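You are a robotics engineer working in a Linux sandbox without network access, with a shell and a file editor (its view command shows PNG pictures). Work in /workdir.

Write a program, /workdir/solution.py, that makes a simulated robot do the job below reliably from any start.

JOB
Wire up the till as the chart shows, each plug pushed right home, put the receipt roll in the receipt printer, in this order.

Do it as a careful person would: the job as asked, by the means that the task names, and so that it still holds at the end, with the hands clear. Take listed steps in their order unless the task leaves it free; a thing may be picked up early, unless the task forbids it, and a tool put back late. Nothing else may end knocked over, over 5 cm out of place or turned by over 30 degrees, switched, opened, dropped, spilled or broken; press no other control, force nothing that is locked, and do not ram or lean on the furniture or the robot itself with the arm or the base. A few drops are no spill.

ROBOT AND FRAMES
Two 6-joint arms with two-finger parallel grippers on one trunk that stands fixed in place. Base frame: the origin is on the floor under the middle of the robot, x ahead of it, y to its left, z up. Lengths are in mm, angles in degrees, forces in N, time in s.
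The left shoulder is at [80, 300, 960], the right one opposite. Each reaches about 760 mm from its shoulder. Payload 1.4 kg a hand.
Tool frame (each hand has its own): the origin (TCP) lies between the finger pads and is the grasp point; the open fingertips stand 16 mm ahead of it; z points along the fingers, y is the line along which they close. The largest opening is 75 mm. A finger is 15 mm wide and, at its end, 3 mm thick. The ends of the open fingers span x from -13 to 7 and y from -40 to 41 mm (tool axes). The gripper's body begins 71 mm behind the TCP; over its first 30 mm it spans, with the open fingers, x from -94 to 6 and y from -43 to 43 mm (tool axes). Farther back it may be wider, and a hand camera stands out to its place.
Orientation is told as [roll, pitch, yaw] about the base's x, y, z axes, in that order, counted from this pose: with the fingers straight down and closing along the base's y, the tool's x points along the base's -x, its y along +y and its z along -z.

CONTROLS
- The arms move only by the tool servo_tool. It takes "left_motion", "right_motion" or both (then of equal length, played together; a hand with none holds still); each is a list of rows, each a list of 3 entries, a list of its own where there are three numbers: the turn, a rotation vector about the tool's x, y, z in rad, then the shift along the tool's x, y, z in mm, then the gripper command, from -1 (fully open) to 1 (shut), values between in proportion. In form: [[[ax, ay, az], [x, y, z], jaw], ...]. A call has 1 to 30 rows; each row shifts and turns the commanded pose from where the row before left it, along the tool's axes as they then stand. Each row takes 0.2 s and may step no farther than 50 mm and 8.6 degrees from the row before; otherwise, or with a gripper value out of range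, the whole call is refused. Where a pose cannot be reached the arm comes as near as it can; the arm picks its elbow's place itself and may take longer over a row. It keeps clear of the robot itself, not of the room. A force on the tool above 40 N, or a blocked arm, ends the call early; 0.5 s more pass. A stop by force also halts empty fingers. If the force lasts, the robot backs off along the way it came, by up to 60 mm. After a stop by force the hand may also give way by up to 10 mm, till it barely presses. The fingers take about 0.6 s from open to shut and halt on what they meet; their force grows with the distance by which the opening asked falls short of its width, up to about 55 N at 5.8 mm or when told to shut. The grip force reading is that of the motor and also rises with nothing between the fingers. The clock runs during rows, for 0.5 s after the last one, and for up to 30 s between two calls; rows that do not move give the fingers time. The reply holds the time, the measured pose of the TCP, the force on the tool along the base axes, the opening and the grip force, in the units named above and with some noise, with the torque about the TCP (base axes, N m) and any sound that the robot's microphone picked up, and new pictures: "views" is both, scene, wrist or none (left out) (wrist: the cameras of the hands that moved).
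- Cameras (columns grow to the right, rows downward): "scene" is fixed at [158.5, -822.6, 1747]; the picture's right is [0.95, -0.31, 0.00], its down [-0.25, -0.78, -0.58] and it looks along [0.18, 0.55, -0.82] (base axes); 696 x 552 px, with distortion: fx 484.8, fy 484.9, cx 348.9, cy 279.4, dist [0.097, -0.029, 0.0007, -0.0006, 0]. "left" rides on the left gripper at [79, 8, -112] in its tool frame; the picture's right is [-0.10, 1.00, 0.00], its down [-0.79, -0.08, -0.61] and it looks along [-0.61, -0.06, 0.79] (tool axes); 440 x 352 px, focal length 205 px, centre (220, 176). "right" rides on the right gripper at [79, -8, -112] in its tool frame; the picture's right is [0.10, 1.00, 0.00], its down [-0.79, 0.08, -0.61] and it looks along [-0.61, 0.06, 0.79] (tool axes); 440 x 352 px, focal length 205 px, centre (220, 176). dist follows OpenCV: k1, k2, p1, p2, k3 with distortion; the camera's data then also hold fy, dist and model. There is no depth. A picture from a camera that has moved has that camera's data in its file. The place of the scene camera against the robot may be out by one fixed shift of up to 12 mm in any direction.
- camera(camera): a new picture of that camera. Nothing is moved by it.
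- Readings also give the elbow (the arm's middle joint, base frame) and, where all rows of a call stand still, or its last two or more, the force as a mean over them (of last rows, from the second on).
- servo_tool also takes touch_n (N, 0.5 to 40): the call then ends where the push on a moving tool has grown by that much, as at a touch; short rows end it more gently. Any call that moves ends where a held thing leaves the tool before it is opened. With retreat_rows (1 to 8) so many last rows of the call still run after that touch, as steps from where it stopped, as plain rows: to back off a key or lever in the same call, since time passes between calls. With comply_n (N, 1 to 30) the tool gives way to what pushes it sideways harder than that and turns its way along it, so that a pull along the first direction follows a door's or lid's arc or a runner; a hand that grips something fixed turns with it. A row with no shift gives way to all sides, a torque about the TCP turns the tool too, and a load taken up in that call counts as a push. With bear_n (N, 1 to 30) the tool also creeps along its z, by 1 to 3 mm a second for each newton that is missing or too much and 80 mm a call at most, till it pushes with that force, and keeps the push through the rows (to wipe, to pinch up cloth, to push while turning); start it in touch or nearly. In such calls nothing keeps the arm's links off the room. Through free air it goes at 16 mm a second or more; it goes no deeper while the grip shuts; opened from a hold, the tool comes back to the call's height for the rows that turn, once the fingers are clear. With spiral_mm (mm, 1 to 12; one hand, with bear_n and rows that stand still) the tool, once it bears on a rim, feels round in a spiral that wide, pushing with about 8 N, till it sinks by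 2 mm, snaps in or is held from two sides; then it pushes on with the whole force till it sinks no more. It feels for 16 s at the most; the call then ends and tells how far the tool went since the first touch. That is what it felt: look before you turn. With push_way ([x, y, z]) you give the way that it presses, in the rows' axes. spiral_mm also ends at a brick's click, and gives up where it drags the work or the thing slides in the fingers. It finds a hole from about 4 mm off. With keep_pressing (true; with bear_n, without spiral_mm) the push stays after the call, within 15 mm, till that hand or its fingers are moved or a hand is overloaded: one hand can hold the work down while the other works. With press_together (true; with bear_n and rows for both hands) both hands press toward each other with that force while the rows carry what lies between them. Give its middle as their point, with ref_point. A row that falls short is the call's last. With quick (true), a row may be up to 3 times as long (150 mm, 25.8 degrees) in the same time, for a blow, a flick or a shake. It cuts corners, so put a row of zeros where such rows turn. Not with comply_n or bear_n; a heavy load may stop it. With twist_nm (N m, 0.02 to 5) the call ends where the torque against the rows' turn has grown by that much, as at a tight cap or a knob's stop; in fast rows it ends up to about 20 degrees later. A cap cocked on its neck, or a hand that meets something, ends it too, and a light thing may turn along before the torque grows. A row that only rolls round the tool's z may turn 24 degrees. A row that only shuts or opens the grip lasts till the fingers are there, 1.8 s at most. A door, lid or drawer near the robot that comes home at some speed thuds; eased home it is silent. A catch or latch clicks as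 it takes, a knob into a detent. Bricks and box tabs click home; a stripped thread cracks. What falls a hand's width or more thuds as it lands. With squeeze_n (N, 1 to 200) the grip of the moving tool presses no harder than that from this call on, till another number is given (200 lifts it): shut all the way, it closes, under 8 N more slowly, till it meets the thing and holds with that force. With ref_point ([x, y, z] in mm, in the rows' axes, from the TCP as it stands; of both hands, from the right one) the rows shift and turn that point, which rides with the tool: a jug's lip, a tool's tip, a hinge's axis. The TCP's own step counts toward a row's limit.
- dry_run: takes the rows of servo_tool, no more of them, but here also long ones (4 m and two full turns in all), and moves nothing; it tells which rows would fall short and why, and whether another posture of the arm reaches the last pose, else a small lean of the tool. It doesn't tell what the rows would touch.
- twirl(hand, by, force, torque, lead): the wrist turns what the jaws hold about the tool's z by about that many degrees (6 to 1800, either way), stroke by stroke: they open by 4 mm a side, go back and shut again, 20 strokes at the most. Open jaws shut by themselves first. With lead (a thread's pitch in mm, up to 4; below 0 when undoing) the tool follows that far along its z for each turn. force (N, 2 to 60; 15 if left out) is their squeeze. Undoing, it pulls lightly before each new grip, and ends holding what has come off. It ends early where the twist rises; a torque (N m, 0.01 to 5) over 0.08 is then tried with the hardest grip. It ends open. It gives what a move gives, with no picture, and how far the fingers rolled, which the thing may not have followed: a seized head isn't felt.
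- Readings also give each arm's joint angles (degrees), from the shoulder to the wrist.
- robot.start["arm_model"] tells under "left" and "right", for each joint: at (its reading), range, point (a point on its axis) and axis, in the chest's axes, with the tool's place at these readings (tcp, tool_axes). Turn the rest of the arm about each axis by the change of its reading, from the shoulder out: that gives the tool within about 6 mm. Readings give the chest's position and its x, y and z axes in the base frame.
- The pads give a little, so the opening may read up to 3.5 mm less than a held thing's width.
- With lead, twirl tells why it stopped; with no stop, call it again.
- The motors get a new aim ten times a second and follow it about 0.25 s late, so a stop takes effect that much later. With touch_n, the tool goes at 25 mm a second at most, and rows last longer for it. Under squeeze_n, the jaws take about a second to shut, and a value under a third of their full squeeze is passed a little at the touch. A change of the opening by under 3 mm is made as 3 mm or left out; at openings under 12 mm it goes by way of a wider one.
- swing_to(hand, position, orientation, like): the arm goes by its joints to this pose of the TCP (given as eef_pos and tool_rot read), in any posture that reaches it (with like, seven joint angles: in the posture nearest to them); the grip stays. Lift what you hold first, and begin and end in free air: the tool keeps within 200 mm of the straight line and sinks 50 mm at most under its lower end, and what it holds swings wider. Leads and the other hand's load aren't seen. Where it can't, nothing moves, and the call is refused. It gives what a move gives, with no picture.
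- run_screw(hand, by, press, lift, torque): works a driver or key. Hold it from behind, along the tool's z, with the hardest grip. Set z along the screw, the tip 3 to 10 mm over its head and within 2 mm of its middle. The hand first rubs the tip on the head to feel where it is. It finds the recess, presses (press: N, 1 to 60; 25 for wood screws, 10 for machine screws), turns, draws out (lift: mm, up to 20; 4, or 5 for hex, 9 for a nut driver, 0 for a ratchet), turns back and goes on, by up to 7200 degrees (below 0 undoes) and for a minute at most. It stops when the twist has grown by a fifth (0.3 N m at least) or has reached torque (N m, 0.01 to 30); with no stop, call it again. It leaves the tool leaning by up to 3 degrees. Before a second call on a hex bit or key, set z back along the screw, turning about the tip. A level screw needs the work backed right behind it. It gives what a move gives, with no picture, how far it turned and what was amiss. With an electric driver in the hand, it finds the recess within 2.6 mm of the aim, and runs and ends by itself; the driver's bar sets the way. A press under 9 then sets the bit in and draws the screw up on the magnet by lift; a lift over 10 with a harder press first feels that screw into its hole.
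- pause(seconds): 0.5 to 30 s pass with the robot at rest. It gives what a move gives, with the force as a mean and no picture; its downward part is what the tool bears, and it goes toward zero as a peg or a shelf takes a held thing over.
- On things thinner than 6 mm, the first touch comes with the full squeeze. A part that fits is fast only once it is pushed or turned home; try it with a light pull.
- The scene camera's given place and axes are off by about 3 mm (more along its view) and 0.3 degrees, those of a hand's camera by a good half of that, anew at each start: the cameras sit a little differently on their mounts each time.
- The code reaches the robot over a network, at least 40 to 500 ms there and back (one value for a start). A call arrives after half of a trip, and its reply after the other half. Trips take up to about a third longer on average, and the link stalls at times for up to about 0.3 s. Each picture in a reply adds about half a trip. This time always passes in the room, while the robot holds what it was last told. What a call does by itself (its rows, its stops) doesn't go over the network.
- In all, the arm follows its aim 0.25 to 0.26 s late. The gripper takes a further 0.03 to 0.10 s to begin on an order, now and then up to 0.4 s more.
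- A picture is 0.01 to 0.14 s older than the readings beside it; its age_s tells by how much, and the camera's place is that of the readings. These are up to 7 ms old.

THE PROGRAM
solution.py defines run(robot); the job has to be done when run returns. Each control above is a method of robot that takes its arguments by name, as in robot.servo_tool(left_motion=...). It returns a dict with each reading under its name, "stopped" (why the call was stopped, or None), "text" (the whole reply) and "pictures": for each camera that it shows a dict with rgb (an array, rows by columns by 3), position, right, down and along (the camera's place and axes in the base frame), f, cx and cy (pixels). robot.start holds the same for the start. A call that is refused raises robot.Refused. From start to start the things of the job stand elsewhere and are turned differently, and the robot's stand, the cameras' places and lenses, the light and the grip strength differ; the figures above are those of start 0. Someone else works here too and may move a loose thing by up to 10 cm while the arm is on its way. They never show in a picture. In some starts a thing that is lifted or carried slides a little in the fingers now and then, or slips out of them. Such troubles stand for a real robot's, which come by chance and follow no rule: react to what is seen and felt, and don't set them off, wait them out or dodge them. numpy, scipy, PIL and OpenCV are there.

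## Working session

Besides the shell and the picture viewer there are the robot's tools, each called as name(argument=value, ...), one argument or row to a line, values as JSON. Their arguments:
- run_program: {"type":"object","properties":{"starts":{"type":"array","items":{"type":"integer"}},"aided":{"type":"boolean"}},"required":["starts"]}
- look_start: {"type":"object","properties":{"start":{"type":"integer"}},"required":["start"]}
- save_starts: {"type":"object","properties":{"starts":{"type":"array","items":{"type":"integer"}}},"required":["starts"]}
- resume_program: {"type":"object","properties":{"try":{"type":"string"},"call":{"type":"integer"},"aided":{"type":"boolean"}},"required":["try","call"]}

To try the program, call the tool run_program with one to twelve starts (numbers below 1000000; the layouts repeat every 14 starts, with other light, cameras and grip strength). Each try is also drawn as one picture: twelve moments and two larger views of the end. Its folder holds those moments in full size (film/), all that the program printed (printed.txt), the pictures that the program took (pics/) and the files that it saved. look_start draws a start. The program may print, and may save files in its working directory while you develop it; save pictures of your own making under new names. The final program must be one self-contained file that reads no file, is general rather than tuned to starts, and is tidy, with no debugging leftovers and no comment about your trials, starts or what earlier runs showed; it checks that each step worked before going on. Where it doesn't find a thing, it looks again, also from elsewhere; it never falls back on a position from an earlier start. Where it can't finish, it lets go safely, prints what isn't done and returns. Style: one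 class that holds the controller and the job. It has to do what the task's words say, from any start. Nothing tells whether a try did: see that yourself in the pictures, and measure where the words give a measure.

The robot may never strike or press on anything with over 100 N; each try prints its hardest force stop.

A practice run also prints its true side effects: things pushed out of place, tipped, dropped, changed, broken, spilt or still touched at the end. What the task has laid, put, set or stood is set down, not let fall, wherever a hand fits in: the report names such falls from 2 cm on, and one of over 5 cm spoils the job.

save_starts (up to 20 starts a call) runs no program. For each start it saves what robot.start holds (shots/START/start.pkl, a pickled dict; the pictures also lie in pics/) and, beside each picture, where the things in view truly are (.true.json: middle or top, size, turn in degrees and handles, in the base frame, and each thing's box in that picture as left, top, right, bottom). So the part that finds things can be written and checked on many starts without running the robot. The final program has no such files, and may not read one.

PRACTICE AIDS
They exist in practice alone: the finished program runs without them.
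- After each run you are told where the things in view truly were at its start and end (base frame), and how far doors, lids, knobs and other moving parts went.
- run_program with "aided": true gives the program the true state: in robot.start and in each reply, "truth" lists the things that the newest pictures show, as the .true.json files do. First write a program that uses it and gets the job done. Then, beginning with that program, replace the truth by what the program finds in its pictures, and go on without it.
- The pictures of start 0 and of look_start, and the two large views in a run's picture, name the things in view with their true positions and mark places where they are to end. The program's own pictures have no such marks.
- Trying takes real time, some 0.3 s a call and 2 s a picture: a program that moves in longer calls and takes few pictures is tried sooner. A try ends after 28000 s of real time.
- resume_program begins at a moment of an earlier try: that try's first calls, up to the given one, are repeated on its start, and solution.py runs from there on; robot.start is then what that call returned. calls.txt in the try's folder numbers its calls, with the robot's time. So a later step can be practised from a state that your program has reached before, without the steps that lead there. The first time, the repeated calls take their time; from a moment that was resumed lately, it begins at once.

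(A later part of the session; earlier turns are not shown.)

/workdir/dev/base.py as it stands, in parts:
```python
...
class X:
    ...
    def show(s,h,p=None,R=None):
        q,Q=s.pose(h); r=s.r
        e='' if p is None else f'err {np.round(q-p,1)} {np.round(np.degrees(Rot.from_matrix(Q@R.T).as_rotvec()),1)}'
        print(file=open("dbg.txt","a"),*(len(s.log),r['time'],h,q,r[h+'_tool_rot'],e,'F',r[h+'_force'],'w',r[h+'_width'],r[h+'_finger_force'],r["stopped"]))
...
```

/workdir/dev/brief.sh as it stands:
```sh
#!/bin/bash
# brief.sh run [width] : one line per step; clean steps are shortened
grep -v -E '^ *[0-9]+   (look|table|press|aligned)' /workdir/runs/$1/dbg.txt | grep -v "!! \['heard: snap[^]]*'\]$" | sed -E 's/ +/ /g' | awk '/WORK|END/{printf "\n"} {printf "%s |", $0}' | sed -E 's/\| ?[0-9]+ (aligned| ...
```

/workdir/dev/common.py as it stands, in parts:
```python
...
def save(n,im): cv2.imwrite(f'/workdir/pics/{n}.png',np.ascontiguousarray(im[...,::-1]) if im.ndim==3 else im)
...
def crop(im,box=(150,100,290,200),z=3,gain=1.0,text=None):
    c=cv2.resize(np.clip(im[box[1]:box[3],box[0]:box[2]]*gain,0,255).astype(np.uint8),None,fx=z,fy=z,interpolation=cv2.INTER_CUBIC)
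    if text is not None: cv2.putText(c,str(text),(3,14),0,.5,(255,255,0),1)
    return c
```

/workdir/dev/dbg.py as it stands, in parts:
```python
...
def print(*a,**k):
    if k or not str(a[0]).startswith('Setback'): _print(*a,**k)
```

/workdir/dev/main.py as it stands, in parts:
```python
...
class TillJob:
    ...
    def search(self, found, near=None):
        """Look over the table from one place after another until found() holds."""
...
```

run_program(
  starts=[101,104,108,109,110,112,113,114],
  aided=true,
)

```text
start 101: the program ran to its end; ended at 269 s after 94 calls; force stops 0; side effects: none; picture: runs/020_start101/film.png
truly, at the start (base frame, mm): white lead middle [395.0, 59.0, 743.0]; white plug middle [404.0, -112.0, 746.0], turned 177.0 degrees; white plug middle [395.0, 229.0, 747.0], turned -9.0 degrees; yellow lead middle [382.0, 196.0, 743.0]; yellow plug middle [390.0, 20.0, 748.0], turned -179.0 degrees; yellow plug middle [357.0, 371.0, 747.0], turned 10.0 degrees; red lead middle [443.0, -370.0, 743.0]; red plug middle [447.0, -195.0, 747.0], turned -1.0 degrees; red plug middle [439.0, -546.0, 747.0], turned 179.0 degrees; green lead middle [310.0, -366.0, 743.0]; green plug middle [325.0, -194.0, 745.0], turned -5.0 degrees; green plug middle [294.0, -539.0, 745.0], turned 175.0 degrees; blue lead middle [350.0, -282.0, 743.0]; blue plug middle [320.0, -110.0, 745.0], turned 5.0 degrees; blue plug middle [350.0, -455.0, 745.0], turned -175.0 degrees; receipt roll middle [450.0, 325.0, 769.0], turned 0.0 degrees
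truly, at the end (base frame, mm): white lead middle [370.0, -100.0, 753.0]; white plug middle [420.0, -256.0, 747.0], turned -48.0 degrees; white plug middle [392.0, 66.0, 746.0], turned -139.0 degrees; yellow lead middle [317.0, 127.0, 737.0]; yellow plug middle [231.0, 127.0, 613.0], turned 38.0 degrees; yellow plug middle [481.0, 130.0, 780.0], turned -90.0 degrees; red lead middle [361.0, -65.0, 755.0]; red plug middle [356.0, 92.0, 747.0], turned -20.0 degrees; red plug middle [481.0, -160.0, 780.0], turned -90.0 degrees; green lead middle [310.0, -366.0, 743.0]; green plug middle [325.0, -194.0, 745.0], turned -5.0 degrees; green plug middle [294.0, -539.0, 745.0], turned 175.0 degrees; blue lead middle [350.0, -282.0, 743.0]; blue plug middle [320.0, -110.0, 745.0], turned 5.0 degrees; blue plug middle [350.0, -455.0, 745.0], turned -176.0 degrees; receipt roll middle [450.0, 325.0, 769.0], turned 0.0 degrees

start 104: the program ran to its end; ended at 426 s after 138 calls; force stops 0; side effects: none; picture: runs/020_start104/film.png
truly, at the start (base frame, mm): white lead middle [414.0, 64.0, 743.0]; white plug middle [434.0, -109.0, 746.0], turned -173.0 degrees; white plug middle [394.0, 236.0, 746.0], turned 7.0 degrees; yellow lead middle [457.0, -13.0, 743.0]; yellow plug middle [456.0, -188.0, 747.0], turned 180.0 degrees; yellow plug middle [459.0, 163.0, 747.0], turned -1.0 degrees; red lead middle [425.0, -375.0, 743.0]; red plug middle [406.0, -202.0, 747.0], turned 5.0 degrees; red plug middle [444.0, -548.0, 747.0], turned -175.0 degrees; green lead middle [350.0, -300.0, 743.0]; green plug middle [353.0, -127.0, 745.0], turned -1.0 degrees; green plug middle [347.0, -474.0, 745.0], turned 179.0 degrees; blue lead middle [416.0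, -447.0, 744.0]; blue plug middle [447.0, -276.0, 746.0], turned -12.0 degrees; blue plug middle [403.0, -620.0, 745.0], turned 180.0 degrees; receipt roll middle [450.0, 275.0, 769.0], turned 0.0 degrees
truly, at the end (base frame, mm): white lead middle [414.0, 64.0, 743.0]; white plug middle [434.0, -109.0, 746.0], turned -173.0 degrees; white plug middle [394.0, 236.0, 746.0], turned 7.0 degrees; yellow lead middle [362.0, -11.0, 751.0]; yellow plug middle [321.0, -175.0, 747.0], turned -177.0 degrees; yellow plug middle [480.0, 80.0, 780.0], turned -90.0 degrees; red lead middle [360.0, -113.0, 755.0]; red plug middle [481.0, -210.0, 780.0], turned -90.0 degrees; red plug middle [346.0, 47.0, 747.0], turned -13.0 degrees; green lead middle [349.0, -299.0, 743.0]; green plug middle [353.0, -126.0, 745.0], turned 1.0 degrees; green plug middle [347.0, -473.0, 745.0], turned 180.0 degrees; blue lead middle [396.0, -405.0, 743.0]; blue plug middle [452.0, -251.0, 745.0], turned -36.0 degrees; blue plug middle [395.0, -577.0, 745.0], turned -173.0 degrees; receipt roll middle [450.0, 275.0, 769.0], turned 0.0 degrees

start 108: the program ran to its end; ended at 236 s after 83 calls; force stops 0; side effects: none; picture: runs/020_start108/film.png
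truly, at the start (base frame, mm): white lead middle [354.0, 120.0, 743.0]; white plug middle [343.0, -53.0, 746.0], turned 177.0 degrees; white plug middle [364.0, 293.0, 746.0], turned -3.0 degrees; yellow lead middle [448.0, 162.0, 743.0]; yellow plug middle [486.0, -9.0, 747.0], turned -168.0 degrees; yellow plug middle [411.0, 333.0, 747.0], turned 12.0 degrees; red lead middle [515.0, -411.0, 743.0]; red plug middle [487.0, -238.0, 747.0], turned 9.0 degrees; red plug middle [544.0, -584.0, 747.0], turned -171.0 degrees; green lead middle [355.0, -384.0, 743.0]; green plug middle [369.0, -211.0, 745.0], turned -5.0 degrees; green plug middle [340.0, -557.0, 745.0], turned 175.0 degrees; blue lead middle [448.0, -309.0, 743.0]; blue plug middle [486.0, -140.0, 745.0], turned -12.0 degrees; blue plug middle [411.0, -478.0, 745.0], turned 168.0 degrees; receipt roll middle [500.0, 275.0, 769.0], turned 0.0 degrees
truly, at the end (base frame, mm): white lead middle [354.0, 120.0, 743.0]; white plug middle [343.0, -53.0, 746.0], turned 177.0 degrees; white plug middle [364.0, 293.0, 746.0], turned -3.0 degrees; yellow lead middle [414.0, 10.0, 751.0]; yellow plug middle [419.0, -144.0, 747.0], turned -148.0 degrees; yellow plug middle [531.0, 80.0, 780.0], turned -90.0 degrees; red lead middle [409.0, -114.0, 755.0]; red plug middle [531.0, -210.0, 780.0], turned -90.0 degrees; red plug middle [387.0, 47.0, 750.0], turned -9.0 degrees; green lead middle [355.0, -384.0, 743.0]; green plug middle [369.0, -211.0, 745.0], turned -5.0 degrees; green plug middle [340.0, -557.0, 745.0], turned 175.0 degrees; blue lead middle [447.0, -309.0, 743.0]; blue plug middle [486.0, -140.0, 745.0], turned -12.0 degrees; blue plug middle [411.0, -478.0, 745.0], turned 168.0 degrees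; receipt roll middle [500.0, 275.0, 769.0], turned 0.0 degrees

start 109: the program ran to its end; ended at 238 s after 87 calls; force stops 0; side effects: none; picture: runs/020_start109/film.png
truly, at the start (base frame, mm): white lead middle [312.0, 176.0, 743.0]; white plug middle [298.0, 2.0, 746.0], turned 175.0 degrees; white plug middle [326.0, 349.0, 746.0], turned -5.0 degrees; yellow lead middle [388.0, 175.0, 743.0]; yellow plug middle [407.0, 0.0, 747.0], turned -174.0 degrees; yellow plug middle [369.0, 349.0, 747.0], turned 6.0 degrees; red lead middle [438.0, -216.0, 743.0]; red plug middle [454.0, -41.0, 747.0], turned -5.0 degrees; red plug middle [422.0, -391.0, 747.0], turned 175.0 degrees; green lead middle [300.0, -246.0, 743.0]; green plug middle [307.0, -73.0, 745.0], turned -2.0 degrees; green plug middle [293.0, -420.0, 745.0], turned 178.0 degrees; blue lead middle [485.0, -363.0, 743.0]; blue plug middle [451.0, -194.0, 745.0], turned 11.0 degrees; blue plug middle [516.0, -535.0, 745.0], turned -169.0 degrees; receipt roll middle [450.0, 375.0, 769.0], turned 0.0 degrees
truly, at the end (base frame, mm): white lead middle [311.0, 176.0, 743.0]; white plug middle [298.0, 2.0, 746.0], turned 175.0 degrees; white plug middle [325.0, 349.0, 746.0], turned -7.0 degrees; yellow lead middle [378.0, 87.0, 750.0]; yellow plug middle [381.0, -78.0, 747.0], turned -158.0 degrees; yellow plug middle [481.0, 180.0, 780.0], turned -90.0 degrees; red lead middle [378.0, 4.0, 756.0]; red plug middle [368.0, 171.0, 751.0], turned -20.0 degrees; red plug middle [481.0, -110.0, 780.0], turned -90.0 degrees; green lead middle [300.0, -246.0, 743.0]; green plug middle [307.0, -73.0, 745.0], turned -2.0 degrees; green plug middle [293.0, -420.0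, 745.0], turned 178.0 degrees; blue lead middle [485.0, -363.0, 743.0]; blue plug middle [451.0, -194.0, 745.0], turned 11.0 degrees; blue plug middle [516.0, -535.0, 745.0], turned -169.0 degrees; receipt roll middle [450.0, 375.0, 769.0], turned 0.0 degrees

start 110: the program ran to its end; ended at 281 s after 106 calls; force stops 0; side effects: none; picture: runs/020_start110/film.png
truly, at the start (base frame, mm): white lead middle [329.0, 200.0, 743.0]; white plug middle [340.0, 26.0, 746.0], turned -176.0 degrees; white plug middle [318.0, 373.0, 746.0], turned 4.0 degrees; yellow lead middle [440.0, 90.0, 743.0]; yellow plug middle [465.0, -84.0, 747.0], turned -172.0 degrees; yellow plug middle [416.0, 264.0, 747.0], turned 8.0 degrees; red lead middle [378.0, -210.0, 744.0]; red plug middle [402.0, -35.0, 747.0], turned -6.0 degrees; red plug middle [356.0, -385.0, 747.0], turned 176.0 degrees; green lead middle [432.0, -371.0, 744.0]; green plug middle [467.0, -200.0, 745.0], turned -2.0 degrees; green plug middle [375.0, -535.0, 745.0], turned 164.0 degrees; blue lead middle [406.0, -269.0, 743.0]; blue plug middle [365.0, -108.0, 745.0], turned 2.0 degrees; blue plug middle [448.0, -428.0, 745.0], turned -178.0 degrees; receipt roll middle [450.0, 375.0, 769.0], turned 0.0 degrees
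truly, at the end (base frame, mm): white lead middle [328.0, 199.0, 743.0]; white plug middle [340.0, 26.0, 746.0], turned -175.0 degrees; white plug middle [318.0, 373.0, 746.0], turned 4.0 degrees; yellow lead middle [389.0, 78.0, 752.0]; yellow plug middle [382.0, -92.0, 747.0], turned -174.0 degrees; yellow plug middle [480.0, 180.0, 780.0], turned -90.0 degrees; red lead middle [378.0, -204.0, 751.0]; red plug middle [384.0, -368.0, 747.0], turned -156.0 degrees; red plug middle [481.0, -110.0, 780.0], turned -90.0 degrees; green lead middle [432.0, -371.0, 744.0]; green plug middle [467.0, -200.0, 745.0], turned -2.0 degrees; green plug middle [375.0, -535.0, 745.0], turned 164.0 degrees; blue lead middle [406.0, -268.0, 743.0]; blue plug middle [365.0, -108.0, 745.0], turned 2.0 degrees; blue plug middle [448.0, -428.0, 745.0], turned -178.0 degrees; receipt roll middle [450.0, 375.0, 769.0], turned 0.0 degrees

start 112: the program ran to its end; ended at 290 s after 99 calls; force stops 0; side effects: none; picture: runs/020_start112/film.png
truly, at the start (base frame, mm): white lead middle [470.0, 142.0, 744.0]; white plug middle [459.0, -31.0, 746.0], turned 177.0 degrees; white plug middle [472.0, 316.0, 747.0], turned 1.0 degrees; yellow lead middle [490.0, 69.0, 745.0]; yellow plug middle [512.0, -102.0, 747.0], turned -178.0 degrees; yellow plug middle [442.0, 237.0, 748.0], turned 21.0 degrees; red lead middle [463.0, -346.0, 743.0]; red plug middle [449.0, -171.0, 747.0], turned 4.0 degrees; red plug middle [476.0, -521.0, 747.0], turned -176.0 degrees; green lead middle [369.0, -476.0, 743.0]; green plug middle [369.0, -302.0, 745.0], turned 0.0 degrees; green plug middle [369.0, -649.0, 745.0], turned 180.0 degrees; blue lead middle [521.0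, -382.0, 743.0]; blue plug middle [521.0, -208.0, 745.0], turned 0.0 degrees; blue plug middle [521.0, -555.0, 745.0], turned 180.0 degrees; receipt roll middle [500.0, 225.0, 769.0], turned 0.0 degrees
truly, at the end (base frame, mm): white lead middle [470.0, 142.0, 744.0]; white plug middle [459.0, -31.0, 746.0], turned 177.0 degrees; white plug middle [473.0, 316.0, 747.0], turned 2.0 degrees; yellow lead middle [420.0, 134.0, 754.0]; yellow plug middle [530.0, 30.0, 780.0], turned -91.0 degrees; yellow plug middle [426.0, 292.0, 747.0], turned -24.0 degrees; red lead middle [420.0, -153.0, 754.0]; red plug middle [531.0, -260.0, 780.0], turned -90.0 degrees; green lead middle [369.0, -476.0, 743.0]; green plug middle [369.0, -302.0, 745.0], turned 0.0 degrees; green plug middle [369.0, -649.0, 745.0], turned 180.0 degrees; blue lead middle [521.0, -382.0, 743.0]; blue plug middle [521.0, -208.0, 745.0], turned 0.0 degrees; blue plug middle [521.0, -555.0, 745.0], turned 180.0 degrees; receipt roll middle [500.0, 225.0, 769.0], turned 0.0 degrees

start 113: the program ran to its end; ended at 304 s after 98 calls; force stops 0; side effects: none; picture: runs/020_start113/film.png
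truly, at the start (base frame, mm): white lead middle [345.0, 136.0, 743.0]; white plug middle [312.0, -35.0, 746.0], turned 169.0 degrees; white plug middle [377.0, 306.0, 746.0], turned -11.0 degrees; yellow lead middle [419.0, 135.0, 744.0]; yellow plug middle [408.0, -43.0, 747.0], turned 173.0 degrees; yellow plug middle [450.0, 305.0, 747.0], turned -7.0 degrees; red lead middle [416.0, -395.0, 743.0]; red plug middle [417.0, -226.0, 747.0], turned -11.0 degrees; red plug middle [426.0, -567.0, 747.0], turned 177.0 degrees; green lead middle [305.0, -370.0, 743.0]; green plug middle [303.0, -197.0, 745.0], turned 1.0 degrees; green plug middle [307.0, -544.0, 745.0], turned -179.0 degrees; blue lead middle [450.0, -496.0, 745.0]; blue plug middle [438.0, -330.0, 746.0], turned -8.0 degrees; blue plug middle [454.0, -661.0, 745.0], turned 167.0 degrees; receipt roll middle [450.0, 225.0, 769.0], turned 0.0 degrees
truly, at the end (base frame, mm): white lead middle [345.0, 136.0, 743.0]; white plug middle [312.0, -35.0, 746.0], turned 169.0 degrees; white plug middle [377.0, 306.0, 746.0], turned -11.0 degrees; yellow lead middle [366.0, -68.0, 753.0]; yellow plug middle [481.0, 30.0, 780.0], turned -90.0 degrees; yellow plug middle [319.0, -232.0, 747.0], turned -178.0 degrees; red lead middle [374.0, -152.0, 755.0]; red plug middle [481.0, -260.0, 780.0], turned -90.0 degrees; red plug middle [369.0, 13.0, 747.0], turned -13.0 degrees; green lead middle [305.0, -370.0, 743.0]; green plug middle [303.0, -197.0, 745.0], turned 1.0 degrees; green plug middle [307.0, -544.0, 745.0], turned -179.0 degrees; blue lead middle [453.0, -495.0, 743.0]; blue plug middle [438.0, -325.0, 745.0], turned -2.0 degrees; blue plug middle [454.0, -661.0, 745.0], turned 168.0 degrees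; receipt roll middle [450.0, 225.0, 769.0], turned 0.0 degrees

start 114: the program ran to its end; ended at 292 s after 105 calls; force stops 0; side effects: none; picture: runs/020_start114/film.png
truly, at the start (base frame, mm): white lead middle [327.0, 206.0, 743.0]; white plug middle [347.0, 33.0, 746.0], turned -173.0 degrees; white plug middle [307.0, 378.0, 746.0], turned 7.0 degrees; yellow lead middle [419.0, 111.0, 743.0]; yellow plug middle [445.0, -62.0, 747.0], turned -171.0 degrees; yellow plug middle [393.0, 285.0, 747.0], turned 8.0 degrees; red lead middle [469.0, -342.0, 743.0]; red plug middle [459.0, -167.0, 747.0], turned 3.0 degrees; red plug middle [479.0, -517.0, 747.0], turned -177.0 degrees; green lead middle [313.0, -277.0, 743.0]; green plug middle [310.0, -103.0, 745.0], turned 1.0 degrees; green plug middle [316.0, -450.0, 745.0], turned -179.0 degrees; blue lead middle [415.0, -340.0, 743.0]; blue plug middle [393.0, -168.0, 745.0], turned 7.0 degrees; blue plug middle [437.0, -512.0, 745.0], turned -173.0 degrees; receipt roll middle [450.0, 325.0, 769.0], turned 0.0 degrees
truly, at the end (base frame, mm): white lead middle [325.0, 204.0, 743.0]; white plug middle [357.0, 32.0, 746.0], turned -163.0 degrees; white plug middle [307.0, 378.0, 746.0], turned 7.0 degrees; yellow lead middle [364.0, 48.0, 753.0]; yellow plug middle [353.0, -114.0, 747.0], turned -160.0 degrees; yellow plug middle [481.0, 130.0, 780.0], turned -90.0 degrees; red lead middle [379.0, -42.0, 760.0]; red plug middle [352.0, 129.0, 749.0], turned -4.0 degrees; red plug middle [481.0, -160.0, 780.0], turned -90.0 degrees; green lead middle [313.0, -277.0, 743.0]; green plug middle [310.0, -103.0, 745.0], turned 1.0 degrees; green plug middle [316.0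, -450.0, 745.0], turned -179.0 degrees; blue lead middle [414.0, -341.0, 743.0]; blue plug middle [393.0, -168.0, 745.0], turned 7.0 degrees; blue plug middle [437.0, -514.0, 745.0], turned -171.0 degrees; receipt roll middle [450.0, 325.0, 769.0], turned 0.0 degrees
```

```bash
cd /workdir && for d in runs/020*; do echo $d; grep -E 'LAY|TRUTH|SETBACK|TOP' $d/dbg.txt | grep -v -E 'TRUTH end [a-z]+ \[-1[3-6]\.0 (130|-160|-161|131|129|-159)' | cut -c1-130 | head -14; done 2>/dev/null | head -110
```

```text
runs/020_start101
  31 LAY (-135 -121 7 / -90) [396, 0, -40, 0]
  34 TOP [-79.1 -173.8 397.8 0.4 -40.4 -0.3]
  34 TRUTH hang yellow [-140.0 -85.0 68.0] yaw 91.00 tilt 14 low 39.00
  34 TRUTH hang yellow [-77.0 -177.0 399.0] yaw -91.00 tilt 132 low 374.00
  55 TRUTH end yellow [-262.0 126.0 -127.0] yaw 38.00 tilt 7 low -155.00
  55 TRUTH end yellow [-12.0 127.0 40.0] yaw -90.00 tilt 90 low 33.00
  58 SETBACK cash drawer : a red plug lies tipped [38.1, 3.9]
  68 LAY (-155 80 7 / 90) [421, 0, -40, 0]
  71 TOP [-92.1 133.9 415.6 -1.0 -39.8 0.6]
  71 TRUTH hang red [-132.0 153.0 72.0] yaw 84.00 tilt 5 low 44.00
  71 TRUTH hang red [-93.0 135.0 414.0] yaw -89.00 tilt 130 low 390.00
  89 TRUTH end red [-137.0 90.0 8.0] yaw -20.00 tilt 90 low 0.00
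  89 TRUTH end red [-14.0 -164.0 41.0] yaw -90.00 tilt 90 low 33.00
runs/020_start104
  46 LAY (-175 -99 7 / -90) [400, 0, -20, 45]
  49 TOP [-101.2 -105.7 398.1 -0.1 -19.9 44.8]
  49 TRUTH hang yellow [-134.0 -168.0 69.0] yaw 132.00 tilt 8 low 41.00
  49 TRUTH hang yellow [-97.0 -99.0 398.0] yaw -45.00 tilt 113 low 381.00
 105 TRUTH end yellow [-162.0 -121.0 7.0] yaw -177.00 tilt 90 low 0.00
 105 TRUTH end yellow [-11.0 139.0 40.0] yaw -90.00 tilt 91 low 32.00
 112 LAY (-175 69 7 / 90) [400, 0, -20, 0]
 115 TOP [-81.6 124.5 398.9 -0.1 -19.7 0.5]
 115 TRUTH hang red [-80.0 135.0 399.0] yaw -89.00 tilt 109 low 383.00
 133 TRUTH end red [-1.0 -151.0 41.0] yaw -90.00 tilt 90 low 33.00
 133 TRUTH end red [-143.0 102.0 7.0] yaw -13.00 tilt 90 low 0.00
runs/020_start108
  29 LAY (-155 -60 7 / -90) [396, 0, -40, 0]
  32 TOP [-95.9 -115.5 395.0 0.2 -39.8 -0.6]
  32 TRUTH hang yellow [-148.0 -87.0 53.0] yaw 84.00 tilt 2 low 24.00
  32 TRUTH hang yellow [-79.0 -96.0 395.0] yaw -91.00 tilt 131 low 370.00
  49 TRUTH end yellow [-113.0 -75.0 8.0] yaw -145.00 tilt 90 low 0.00
  49 TRUTH end yellow [-10.0 152.0 41.0] yaw -90.00 tilt 90 low 33.00
  56 LAY (-135 91 7 / 90) [400, 0, -20, 0]
  59 TOP [-67.4 146.3 401.3 0.1 -19.5 0.4]
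  59 TRUTH hang red [-67.0 165.0 397.0] yaw -89.00 tilt 109 low 380.00
  59 TRUTH hang red [-92.0 181.0 70.0] yaw 81.00 tilt 11 low 41.00
  78 TRUTH end red [0.0 -139.0 41.0] yaw -90.00 tilt 90 low 33.00
  78 TRUTH end red [-153.0 112.0 11.0] yaw -9.00 tilt 90 low 0.00
runs/020_start109
  29 LAY (-135 -121 7 / -90) [421, 0, -40, 0]
  32 TOP [-83.9 -178.4 415.4 0.4 -40.4 -0.5]
  32 TRUTH hang yellow [-131.0 -191.0 70.0] yaw 85.00 tilt 7 low 41.00
  32 TRUTH hang yellow [-83.0 -181.0 413.0] yaw -92.00 tilt 133 low 389.00
  50 TRUTH end yellow [-110.0 -128.0 7.0] yaw -158.00 tilt 90 low 0.00
  50 TRUTH end yellow [-9.0 130.0 40.0] yaw -90.00 tilt 90 low 33.00
  60 LAY (-135 91 7 / 90) [421, 0, -40, 0]
  63 TOP [-76.3 145.0 419.2 -0.5 -39.6 0.5]
  63 TRUTH hang red [-138.0 150.0 74.0] yaw 87.00 tilt 2 low 46.00
  63 TRUTH hang red [-76.0 146.0 415.0] yaw -89.00 tilt 131 low 391.00
  82 TRUTH end red [-122.0 120.0 11.0] yaw -20.00 tilt 90 low 0.00
  82 TRUTH end red [-11.0 -161.0 40.0] yaw -90.00 tilt 90 low 32.00
runs/020_start110
  44 LAY (-175 -99 7 / -90) [421, 0, -40, 0]
  47 TOP [-94.8 -153.7 417.6 0.7 -39.6 -0.6]
  47 TRUTH hang yellow [-153.0 -149.0 71.0] yaw 84.00 tilt 4 low 43.00
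  47 TRUTH hang yellow [-107.0 -159.0 414.0] yaw -90.00 tilt 131 low 391.00
  68 TRUTH end yellow [-117.0 -147.0 11.0] yaw -30.00 tilt 99 low -2.00
  68 TRUTH end yellow [-23.0 129.0 40.0] yaw -90.00 tilt 89 low 33.00
  79 LAY (-135 -411 7 / -90) [400, 0, -20, 45]
  82 TOP [-87.5 -419.2 397.2 -0.0 -19.3 44.7]
  82 TRUTH hang red [-140.0 -498.0 72.0] yaw 131.00 tilt 9 low 44.00
  82 TRUTH hang red [-97.0 -421.0 396.0] yaw -46.00 tilt 109 low 380.00
 101 TRUTH end red [-118.0 -419.0 7.0] yaw -156.00 tilt 90 low 0.00
 101 TRUTH end red [-22.0 -161.0 40.0] yaw -90.00 tilt 90 low 33.00
runs/020_start112
  31 SETBACK receipt printer : the fingers missed a yellow plug [0.0, 3.8]
  64 TRUTH end yellow [-19.0 145.0 41.0] yaw -91.00 tilt 90 low 33.00
  64 TRUTH end yellow [-131.0 404.0 8.0] yaw -24.00 tilt 90 low 0.00
  75 LAY (-135 91 7 / 90) [421, 0, -40, -20]
  78 TOP [-82.0 124.3 417.8 -0.5 -39.7 -19.6]
  78 TRUTH hang red [-154.0 171.0 77.0] yaw 65.00 tilt 3 low 48.00
  78 TRUTH hang red [-88.0 139.0 416.0] yaw -110.00 tilt 130 low 392.00
  95 TRUTH end red [-152.0 125.0 8.0] yaw -5.00 tilt 90 low 0.00
  95 TRUTH end red [-10.0 -144.0 41.0] yaw -90.00 tilt 90 low 33.00
runs/020_start113
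  42 LAY (-135 -21 7 / -90) [396, 0, -40, 0]
  45 TOP [-81.6 -77.6 397.0 0.1 -39.5 -0.7]
  45 TRUTH hang yellow [-92.0 -75.0 395.0] yaw -92.00 tilt 130 low 371.00
  45 TRUTH hang yellow [-171.0 -81.0 57.0] yaw 92.00 tilt 12 low 27.00
  63 TRUTH end yellow [-25.0 138.0 41.0] yaw -90.00 tilt 90 low 33.00
  63 TRUTH end yellow [-181.0 -126.0 8.0] yaw -173.00 tilt 90 low 0.00
  70 LAY (-135 91 7 / 90) [400, 0, -20, 0]
  73 TOP [-68.6 147.9 394.4 -0.4 -19.4 0.7]
  73 TRUTH hang red [-86.0 158.0 393.0] yaw -88.00 tilt 110 low 376.00
  73 TRUTH hang red [-136.0 145.0 65.0] yaw 83.00 tilt 8 low 35.00
  93 TRUTH end red [-19.0 -151.0 41.0] yaw -90.00 tilt 90 low 33.00
  93 TRUTH end red [-136.0 120.0 8.0] yaw -13.00 tilt 90 low 0.00
runs/020_start114
  30 LAY (-135 -121 7 / -90) [421, 0, -40, 0]
  33 TOP [-81.1 -175.3 423.1 0.5 -40.2 -0.5]
  33 TRUTH hang yellow [-117.0 -205.0 81.0] yaw 88.00 tilt 11 low 52.00
  33 TRUTH hang yellow [-75.0 -176.0 423.0] yaw -90.00 tilt 132 low 399.00
  53 TRUTH end yellow [-138.0 -110.0 7.0] yaw -155.00 tilt 90 low 0.00
  53 TRUTH end yellow [-10.0 127.0 40.0] yaw -90.00 tilt 90 low 33.00
  79 LAY (-110 104 7 / 90) [421, 0, -40, 0]
  82 TOP [-59.0 157.9 419.0 -0.7 -39.8 1.1]
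  82 TRUTH hang red [-105.0 175.0 76.0] yaw 82.00 tilt 3 low 48.00
  82 TRUTH hang red [-56.0 154.0 417.0] yaw -90.00 tilt 130 low 393.00
 100 TRUTH end red [-138.0 128.0 10.0] yaw -4.00 tilt 81 low -2.00
 100 TRUTH end red [-11.0 -162.0 40.0] yaw -90.00 tilt 90 low 33.00
```

View /workdir/runs/020_start101/film.png

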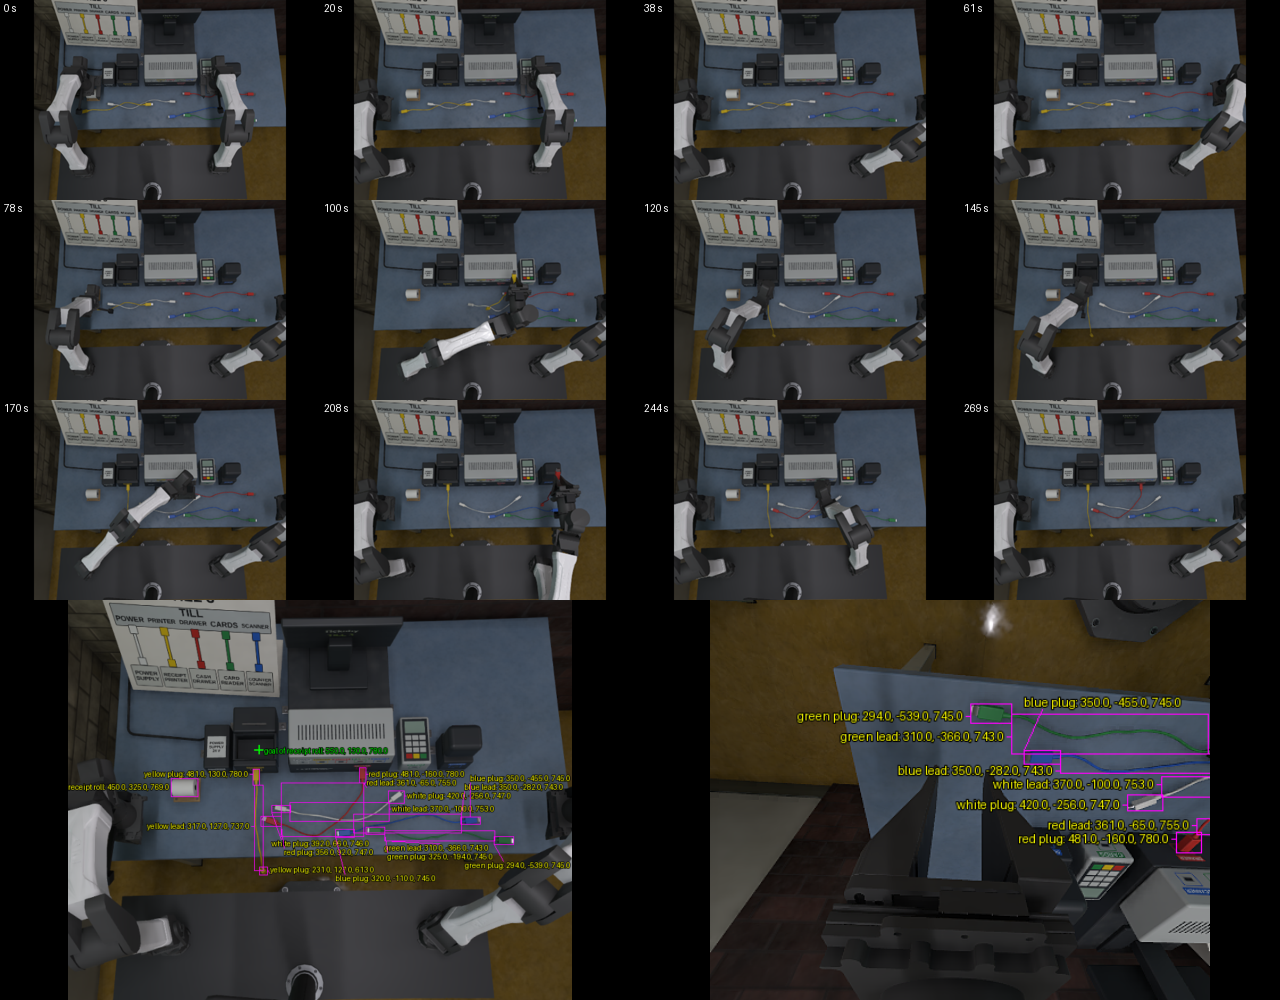

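```bash
cd /workdir && ls runs/020_start101/pics | grep scene; python - <<'E'
from PIL import Image
import glob
fs=sorted(glob.glob('runs/020_start101/pics/*scene.png'))
ims=[Image.open(f) for f in fs[:3]]
ims=[im.crop((150,130,560,480)).resize((820,700),Image.BICUBIC) for im in ims[:2]]
out=Image.new('RGB',(1640,700))
for i,im in enumerate(ims): out.paste(im,(i*820,0))
out.save('pics/show.png')
E
```

```text
000_scene.json
000_scene.png
050_scene.json
050_scene.png
079_scene.json
079_scene.png
100_scene.json
100_scene.png
122_scene.json
122_scene.png
```

View /workdir/pics/show.png

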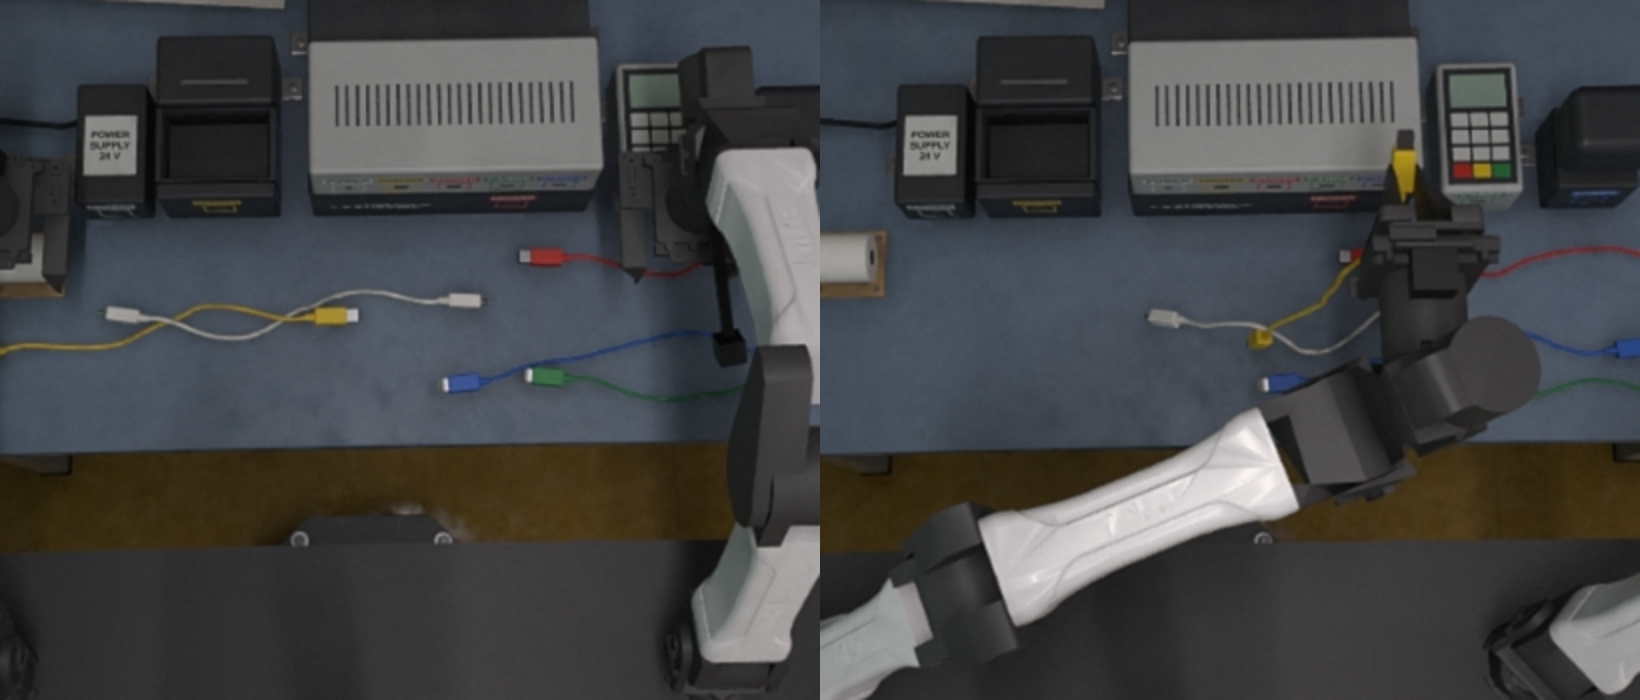

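```bash
cd /workdir && sed -n '/46 LAY/,/105 TRUTH/p' runs/020_start104/dbg.txt | cut -c1-170 | head -70
```

```text
  46 LAY (-175 -99 7 / -90) [400, 0, -20, 45]
  49 TOP [-101.2 -105.7 398.1 -0.1 -19.9 44.8]
  49 TRUTH hang yellow [-134.0 -168.0 69.0] yaw 132.00 tilt 8 low 41.00
  49 TRUTH hang yellow [-97.0 -99.0 398.0] yaw -45.00 tilt 113 low 381.00
  52   look r marks 4 [-77.2 127.6 49.5 -1.0 -42.4 1.4] corr [-2.3 -1.1 -3.4] held 0.82 [5.0 0.6 -9.8 -0.0 -7.2 -0.2]
  54   look r marks 3 [-46.3 130.1 49.5 0.2 -39.6 0.4] corr [-1.1 0.4 -0.7] held 0.82 [4.9 0.6 -9.8 0.0 -7.2 -0.2]
  56   look r marks 2 [-36.7 130.3 51.8 0.1 -39.9 0.3] corr [0.0 -0.1 -0.2] held 0.82 [4.9 0.6 -9.7 -0.0 -8.2 -0.3]
  61   aligned [5.1 1.3 1.0]
  62   press 8 [5.1 1.5 0.8]
  63   press 15 [5.3 1.5 0.7]
  64   press 21 [5.5 1.4 0.4]
  64 MISSED receipt printer
  65   press -2 [-5.3 2.5 -7.1]
  68   look r marks 3 [-43.7 130.3 45.0 0.2 -38.5 0.4] corr [-0.5 0.1 -0.7] held 0.96 [1.6 0.1 -9.1 -0.0 -6.9 -0.2]
  71   look r marks 2 [-31.5 131.2 54.8 0.3 -40.6 -0.1] corr [0.3 0.3 0.2] held 0.96 [1.5 0.3 -9.2 -0.0 -6.6 -0.2]
  73   aligned [2.1 0.6 1.1]
  74   press 8 [1.9 0.9 0.8]
  75   press 15 [2.1 0.7 0.6]
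  76   press 21 [2.1 0.9 0.5]
  76 MISSED receipt printer
  77   press -2 [-7.3 1.1 -8.2]
  80   look r marks 3 [-40.3 128.3 42.5 -0.3 -40.2 0.5] corr [-0.3 0.1 -0.7] held 0.96 [0.1 0.1 -8.8 -0.0 -6.5 -0.2]
  83   look r marks 2 [-29.7 132.1 54.6 0.6 -40.7 -0.4] corr [0.2 -0.3 0.4] held 0.94 [-0.2 0.0 -8.8 -0.0 -5.7 -0.1]
  84   aligned [0.5 1.0 2.5]
  85   press 8 [0.2 1.5 2.2]
  86   press 15 [0.2 1.5 2.1]
  87   press 21 [0.0 1.4 1.6]
  87 MISSED receipt printer
  88   press -2 [-11.4 -3.4 -10.8]
  91   look r marks 2 [-37.8 131.8 47.3 0.5 -41.5 0.1] corr [-0.1 0.1 -0.4] held 0.96 [0.2 0.0 -8.7 0.0 -6.5 -0.2]
  94   look r marks 2 [-29.9 129.3 51.8 0.1 -40.8 -0.0] corr [0.1 -0.0 0.1] held 0.96 [0.1 0.1 -8.7 0.0 -6.3 -0.1]
  97   aligned [2.9 -2.3 0.1]
  98   press 8 [4.3 -2.0 0.2]
  99   press 15 [8.2 -2.1 0.3]
 100 !! ['heard: snap']
 100   press 21 [12.6 -1.6 0.4]
 103   look r marks 3 [-29.4 126.1 92.0 -1.7 -39.5 0.7] corr [0.6 -1.6 -2.1]
 103   out receipt printer 0.58 1.00
 103 HOME receipt printer
 105   look r marks 3 [-191.1 -98.5 164.1 -0.4 -0.0 -0.1] corr [0.1 -0.3 -0.0]
 105   table y(-173 -125 7 / -86)1.0 b(-47 -227 6 / 78)R101.0 r(-88 -155 6 / 94)1.0 g(-141 -77 5 / 90)0.8 g(-148 -422 5 / -90)0.8? b(-92 -572 6 / -90)0.8? w(-97 261 7 / 9
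 105 TRUTH end yellow [-162.0 -121.0 7.0] yaw -177.00 tilt 90 low 0.00
```

```bash
cd /workdir && cat dev/ins.sh; for r in 101 104 105 106 108 109 110 111; do echo "== $r"; dev/brief.sh 017_start$r 150 | grep -E ' M ' | head -8; done
```

```text
#!/bin/bash
# ins.sh run : one line per insertion attempt
awk '/aligned/{printf "\n%s %s %s %s |",$1,$3,$4,$5} /press [0-9]/{printf " %d:%s %s %s",$3,$4,$5,$6} /blocked/{printf " BLK"} /passed its limit/{printf " F40"} /heard/{match($0,/heard: [a-z, ]*/); printf " <%s>",substr($0,RSTART+7,RLENGTH-7)} /HOME|MISSED/{printf " %s %s %s",$2,$3,$4}' /workdir/runs/$1/dbg.txt | sed -E 's/\.[0-9]\]/&/g' | cut -c1-${2:-220}; echo
== 101
 300 CARDS : r green (-155 -556 6/-77)  w15.9 M M HOME |
== 104
 37 printer : r yellow (-72 192 7/89)  w15.1 46 LAY (-175 -99 7/-90) 45 M HOME |
 256 CARDS : r green (-149 -554 6/-74)  w15.8 M HOME |
 319 SCANNER : r blue (-142 -659 6/-68)  w15.8 M M M M HOME |
== 105
 116 POWER : l white (-196 11 6/-81)  w12.2 M HOME 162 SHIFT (-92 -180 7/95) 0 |
== 106
 100 POWER : l white (-217 10 6/-92) (t43 l0 k0 r12 s-3 u0) w12.1 M M HOME 154 SHIFT (-70 -466 7/-87) 0 |
 468 SCANNER : r blue (-143 -658 6/-69)R-10  w15.8 M HOME |
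== 108
 260 card reader : r green (-202 -512 5/-95)  w15.8 269 LAY (-135 -556 6/-90) 20 M HOME |
== 109
== 110
== 111
```

```bash
cd /workdir && cat > dev/slide.py <<'E'
import sys,re,glob,numpy as np
np.set_printoptions(precision=1,suppress=True,linewidth=200)
for f in sorted(sum((glob.glob(f'/workdir/runs/{p}*/dbg.txt') for p in sys.argv[1:]),[])):
    prior=None; out=[]
    for l in open(f):
        m=re.search(r'prior \[(.*?)\]',l)
        if m: prior=np.array(m[1].split(),float); seq=[]; ms=0; n=l.split()[0]
        m=re.search(r'held [0-9.]+ \[(.*?)\]',l)
        if m and prior is not None: seq.append(np.array(m[1].split(),float)-prior)
        if 'MISSED' in l: ms+=1
        if ' HOME' in l and prior is not None and seq:
            a,b=seq[min(2,len(seq)-1)],seq[-1]
            out.append('%.1f,%.1f,%.0f'%(a[0],a[2],a[4])+(' %s@%s->%.1f,%.1f,%.0f'%('M'*ms,n,b[0],b[2],b[4]) if ms else '')); prior=None
    print(f.split('/')[3][:3],f.split('/')[3][9:],' | '.join(out))
E
python dev/slide.py 017 019 020
```

```text
017 101 0.2,0.0,-1 | 0.2,-0.4,-0 | -0.3,-0.5,-0 | 0.0,5.5,-4 | 0.6,-0.1,-2 | 0.1,0.7,1 | -1.0,0.3,-0 | -0.3,0.6,-1 | 0.1,0.0,-0 MM@309->-3.4,0.9,1 | 0.5,1.3,-3 | -0.3,0.3,-1
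017 104 -0.6,0.5,0 M@46->-5.1,1.5,1 | -0.8,1.1,-1 | 0.1,-0.4,-1 | -0.6,0.5,0 | -0.1,0.2,-2 | -0.5,-0.2,0 | -0.2,0.3,0 | -0.1,0.9,-2 M@265->-1.5,0.8,0 | -0.2,0.3,1 | -0.2,0.4,-2 MMMM@329->-1.6,0.4,-1
017 105 -0.5,0.6,1 | -0.1,0.2,0 | 0.5,-1.2,1 | -0.6,-0.6,1 M@125->-0.4,-0.2,0 | 0.0,0.3,0 | 0.0,0.4,0 | 0.2,0.2,0 | -0.3,0.4,1 | 0.2,1.3,-2 | 0.0,0.0,0
017 106 -0.1,-0.3,0 | -0.1,-0.4,0 | -0.2,0.3,-1 | -0.1,0.4,2 MM@108->-2.1,1.1,1 | -0.7,0.3,0 | 0.2,-0.4,1 | -0.3,0.9,2 | -0.5,0.4,-0 | -1.0,0.2,-2 | -0.1,-0.1,-2 | -0.1,0.0,-1 M@476->-0.6,0.1,-2
017 108 -0.8,-0.3,-1 | -0.2,0.3,-4 | -0.1,-0.1,0 | -0.2,0.0,1 | 0.5,0.0,0 | -0.3,-0.1,1 | -0.1,0.3,-0 | -0.1,-0.5,0 M@269->-0.5,-0.4,0 | 0.0,0.0,0 | 0.1,-0.2,-0 | -0.1,0.3,0
017 109 0.0,-0.2,-1 | -0.4,0.5,0 | 0.2,-0.1,0 | -0.2,0.6,2 | 0.2,0.2,1 | -0.7,3.1,-0 | -0.4,-0.3,1 | -0.7,-0.2,-2 | 0.3,0.4,-2 | 0.6,0.1,0
017 110 -1.2,-0.2,-1
017 111 0.0,0.9,-1 | -0.3,-0.2,-1 | 0.0,0.1,-0 | -0.1,0.0,-0 | -0.5,0.8,1 | -0.3,0.0,3 | 0.0,0.4,1 | -0.1,0.0,-1 | 0.1,-0.1,-1 | 0.2,1.0,0
019 101 -0.1,0.4,1 | -0.1,0.6,0
019 104 -0.3,0.4,-1
019 108 -0.9,-0.3,-0 | -0.1,-0.1,1
019 109 -0.7,0.3,-0 | -0.2,0.3,-2
019 110 -0.5,-0.3,0 | -0.4,0.9,-1
019 111 -0.2,0.3,1
019 112 -0.2,0.1,0 | 0.0,0.0,0
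019 113 -0.3,0.3,-0 | -0.6,0.1,-1
019 114 -0.5,0.6,1 | -0.1,1.1,3
019 116 -0.2,-0.7,-4 | -0.1,0.2,-0
020 101 0.3,-0.1,-1 | 0.0,1.6,1
020 104 -1.2,0.2,-5 MMM@46->-6.0,1.2,-3 | 0.1,0.3,1
020 108 -0.7,-0.1,-1 | 0.0,-0.3,1
020 109 0.0,0.2,-3 | -0.3,0.0,-1
020 110 -0.7,0.3,-2 | -0.6,-0.3,0
020 112 -0.6,-0.9,-1 | 0.0,0.0,1
020 113 -0.3,0.6,-1 | -0.3,1.3,-0
020 114 -0.4,-0.4,-1 | -0.2,0.4,-0
```

```bash
cd /workdir && cat > dev/offs.py <<'E'
import sys,re,glob,numpy as np,collections
np.set_printoptions(precision=1,suppress=True,linewidth=200)
H=collections.defaultdict(list); M=collections.defaultdict(list)
for f in sorted(sum((glob.glob(f'/workdir/runs/{p}*/dbg.txt') for p in sys.argv[1:]),[])):
    for l in open(f):
        m=re.search(r'aligned \[(.*?)\]',l)
        if m: al=np.array(m[1].split(),float); pr=[]
        m=re.search(r'press \d+ \[(.*?)\]',l)
        if m: pr.append(np.array(m[1].split(),float))
        m=re.search(r' (HOME|MISSED) (.*)',l)
        if m: (H if m[1]=='HOME' else M)[m[2]].append(np.r_[al,pr[0],pr[-1],len(pr)])
for k in sorted(H):
    a=np.array(H[k]); print('%-16s'%k,len(a),'aligned',a[:,:3].mean(0),a[:,:3].std(0),'last',a[:,6:9].mean(0),a[:,6:9].std(0),'n',a[:,9].mean().round(1),'| miss',*[x[:3] for x in M[k]][:8])
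E
python dev/offs.py 017 019 020; sed -n '/319 WORK/,/HOME/p' runs/017_start104/dbg.txt | cut -c1-150 | head -50
```

```text
card reader      7 aligned [1.9 0.2 0.5] [0.5 0.3 0.3] last [9.6 0.5 0.6] [0.8 0.3 0.3] n 3.1 | miss [ 0.6 -0.  -0.7]
cash drawer      26 aligned [ 3.3 -0.4  0.7] [1.2 0.3 0.6] last [13.9 -0.6  0.8] [1.3 0.3 0.2] n 3.2 | miss
power supply     7 aligned [2.  0.5 0.5] [1.1 0.4 0.5] last [10.2  0.4  0.5] [1.6 0.6 0.3] n 3.0 | miss
receipt printer  26 aligned [3.4 0.2 0.7] [0.9 0.8 0.4] last [13.8  0.1  0.5] [1.3 0.6 0.3] n 3.0 | miss [5.7 0.4 0.8] [ 8.3 -1.3  0.6] [-12.6   0.7   1.9] [11.2  1.   3.6] [5.1 1.3 1. ] [2.1 0.6 1.1] [0.5 1.  2.5]
scanner          7 aligned [1.8 0.2 1.1] [0.6 0.3 0.3] last [9.5 0.3 0.8] [0.8 0.3 0.6] n 3.0 | miss
till CARDS       7 aligned [ 2.6 -0.   0.3] [1.2 0.3 0.3] last [10.7 -0.4  0.2] [1.1 0.6 0.4] n 3.0 | miss [ 3.1 -0.   1. ] [ 1.6 -1.  -0. ] [ 2.4 -0.5  0.2]
till DRAWER      7 aligned [ 3.7 -0.7  0.9] [0.8 0.4 0.4] last [14.4 -0.6  0.5] [1.3 0.2 0.6] n 3.0 | miss
till POWER       7 aligned [2.8 0.9 1. ] [1.7 0.6 0.7] last [11.   0.7  0.4] [2.1 0.4 0.9] n 3.0 | miss [-0.2 -2.8 -0.1] [ 2.2 -1.   2. ] [ 0.6 -2.4  1. ]
till PRINTER     7 aligned [4.2 0.2 0.7] [0.7 0.7 0.4] last [15.1  0.1  0.4] [0.9 0.6 0.2] n 3.0 | miss
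till SCANNER     7 aligned [ 1.6 -0.5  0.5] [1.1 0.5 0.3] last [ 9.7 -0.5  0.7] [1.1 0.5 0.5] n 3.0 | miss [0.9 0.2 1.3] [ 1.3 -0.1 -0.1] [0.1 0.6 1.1] [ 0.5 -1.1 -1.6] [-0.1 -0.7 -1. ]
 319 WORK till SCANNER : r blue (-142 -659 6 / -68) (t43 l0 k0 r22 s-3 u0)
 321   look r marks 0 [-152.0 -632.7 84.5 0.1 -42.8 -68.3] corr [0.1 0.1 -0.1]
 325   look r marks 0 [-145.7 -650.8 38.2 0.2 -42.9 -68.6] corr [-0.1 0.0 -0.2]
 329   picked w 15.80 prior [5.2 0.0 -10.7 0.0 -3.4 0.0]
 331   look r marks 8 [-72.5 -202.2 117.6 0.2 -43.4 -0.4] corr [0.1 -1.0 0.5] held 0.66 [5.0 -0.2 -14.0 -0.1 11.0 0.0]
 334   look r marks 7 [-43.5 -199.4 113.7 0.5 -58.1 -0.2] corr [0.2 1.1 -0.1] held 0.73 [5.0 -0.1 -14.1 -0.1 11.0 0.0]
 336   look r marks 7 [-35.1 -198.7 116.4 0.1 -58.2 -0.2] corr [0.1 0.4 0.1] held 0.61 [5.0 0.0 -10.3 -0.1 -4.9 0.0]
 338   aligned [0.9 0.2 1.3]
 339   press 8 [0.7 0.4 1.1]
 340   press 15 [0.8 0.2 0.9]
 341   press 21 [1.0 0.3 0.3]
 341 MISSED till SCANNER
 342   press -2 [-11.5 0.7 -5.1]
 344   look r marks 7 [-41.2 -200.6 112.9 -0.2 -42.3 0.4] corr [-0.0 0.8 0.7] held 0.79 [4.8 -0.2 -8.9 -0.0 -11.9 -0.1]
 346   look r marks 7 [-31.0 -198.7 114.6 -0.2 -35.3 0.4] corr [0.1 0.6 0.7] held 0.83 [4.8 -0.2 -8.9 -0.0 -11.9 -0.1]
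 347   aligned [1.3 -0.1 -0.1]
 348   press 8 [1.0 0.2 -0.5]
 349   press 15 [1.1 0.2 -0.3]
 350   press 21 [1.2 0.1 -0.4]
 350 MISSED till SCANNER
 351   press -2 [-8.7 0.6 -3.4]
 353   look r marks 7 [-38.8 -200.3 110.9 -0.2 -35.2 0.2] corr [0.3 -0.1 0.2] held 0.96 [4.2 0.0 -10.4 0.0 -4.5 0.2]
 355   look r marks 7 [-30.8 -197.8 115.3 0.4 -42.4 -0.6] corr [0.1 -0.1 0.2] held 0.92 [4.0 0.1 -10.2 -0.0 -4.0 0.2]
 359   aligned [0.1 0.6 1.1]
 360   press 8 [-0.3 1.2 1.1]
 361   press 15 [-0.3 2.3 1.0]
 362   press 21 [0.1 0.8 0.7]
 362 MISSED till SCANNER
 363   press -2 [-10.6 2.2 -2.3]
 365   look r marks 7 [-39.2 -198.1 112.9 -0.4 -42.9 0.3] corr [0.1 0.9 0.5] held 0.78 [4.2 -0.0 -9.2 -0.0 -9.6 0.2]
 368   look r marks 7 [-31.1 -199.3 113.0 -0.0 -37.7 -0.3] corr [0.2 0.5 0.5] held 0.69 [4.2 -0.0 -9.2 -0.0 -9.6 0.2]
 370   aligned [0.5 -1.1 -1.6]
 371   press 8 [0.3 -0.6 -1.8]
 372   press 15 [0.5 -0.9 -1.8]
 373   press 21 [0.5 -1.0 -2.1]
 373 MISSED till SCANNER
 374   press -2 [-9.3 -0.4 -6.9]
 376   look r marks 7 [-38.7 -202.3 111.6 0.1 -37.3 -0.2] corr [0.7 -1.2 0.3] held 0.85 [3.6 -0.1 -10.3 -0.0 -4.0 0.2]
 378   look r marks 7 [-31.3 -198.4 114.1 0.4 -42.7 -0.4] corr [-0.1 1.4 0.1] held 0.92 [3.6 -0.1 -10.3 -0.0 -4.0 0.2]
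 379   aligned [0.8 -0.7 0.5]
 380   press 8 [1.8 -0.7 0.3]
 381   press 15 [3.7 -1.1 0.6]
 382 !! ['heard: snap']
 382   press 21 [8.3 -0.8 0.8]
 385   look r marks 8 [-35.9 -200.4 170.9 0.0 -43.4 0.1] corr [-0.2 -0.3 -0.4]
 385   out till SCANNER 0.16 1.00
 385 HOME till SCANNER
```

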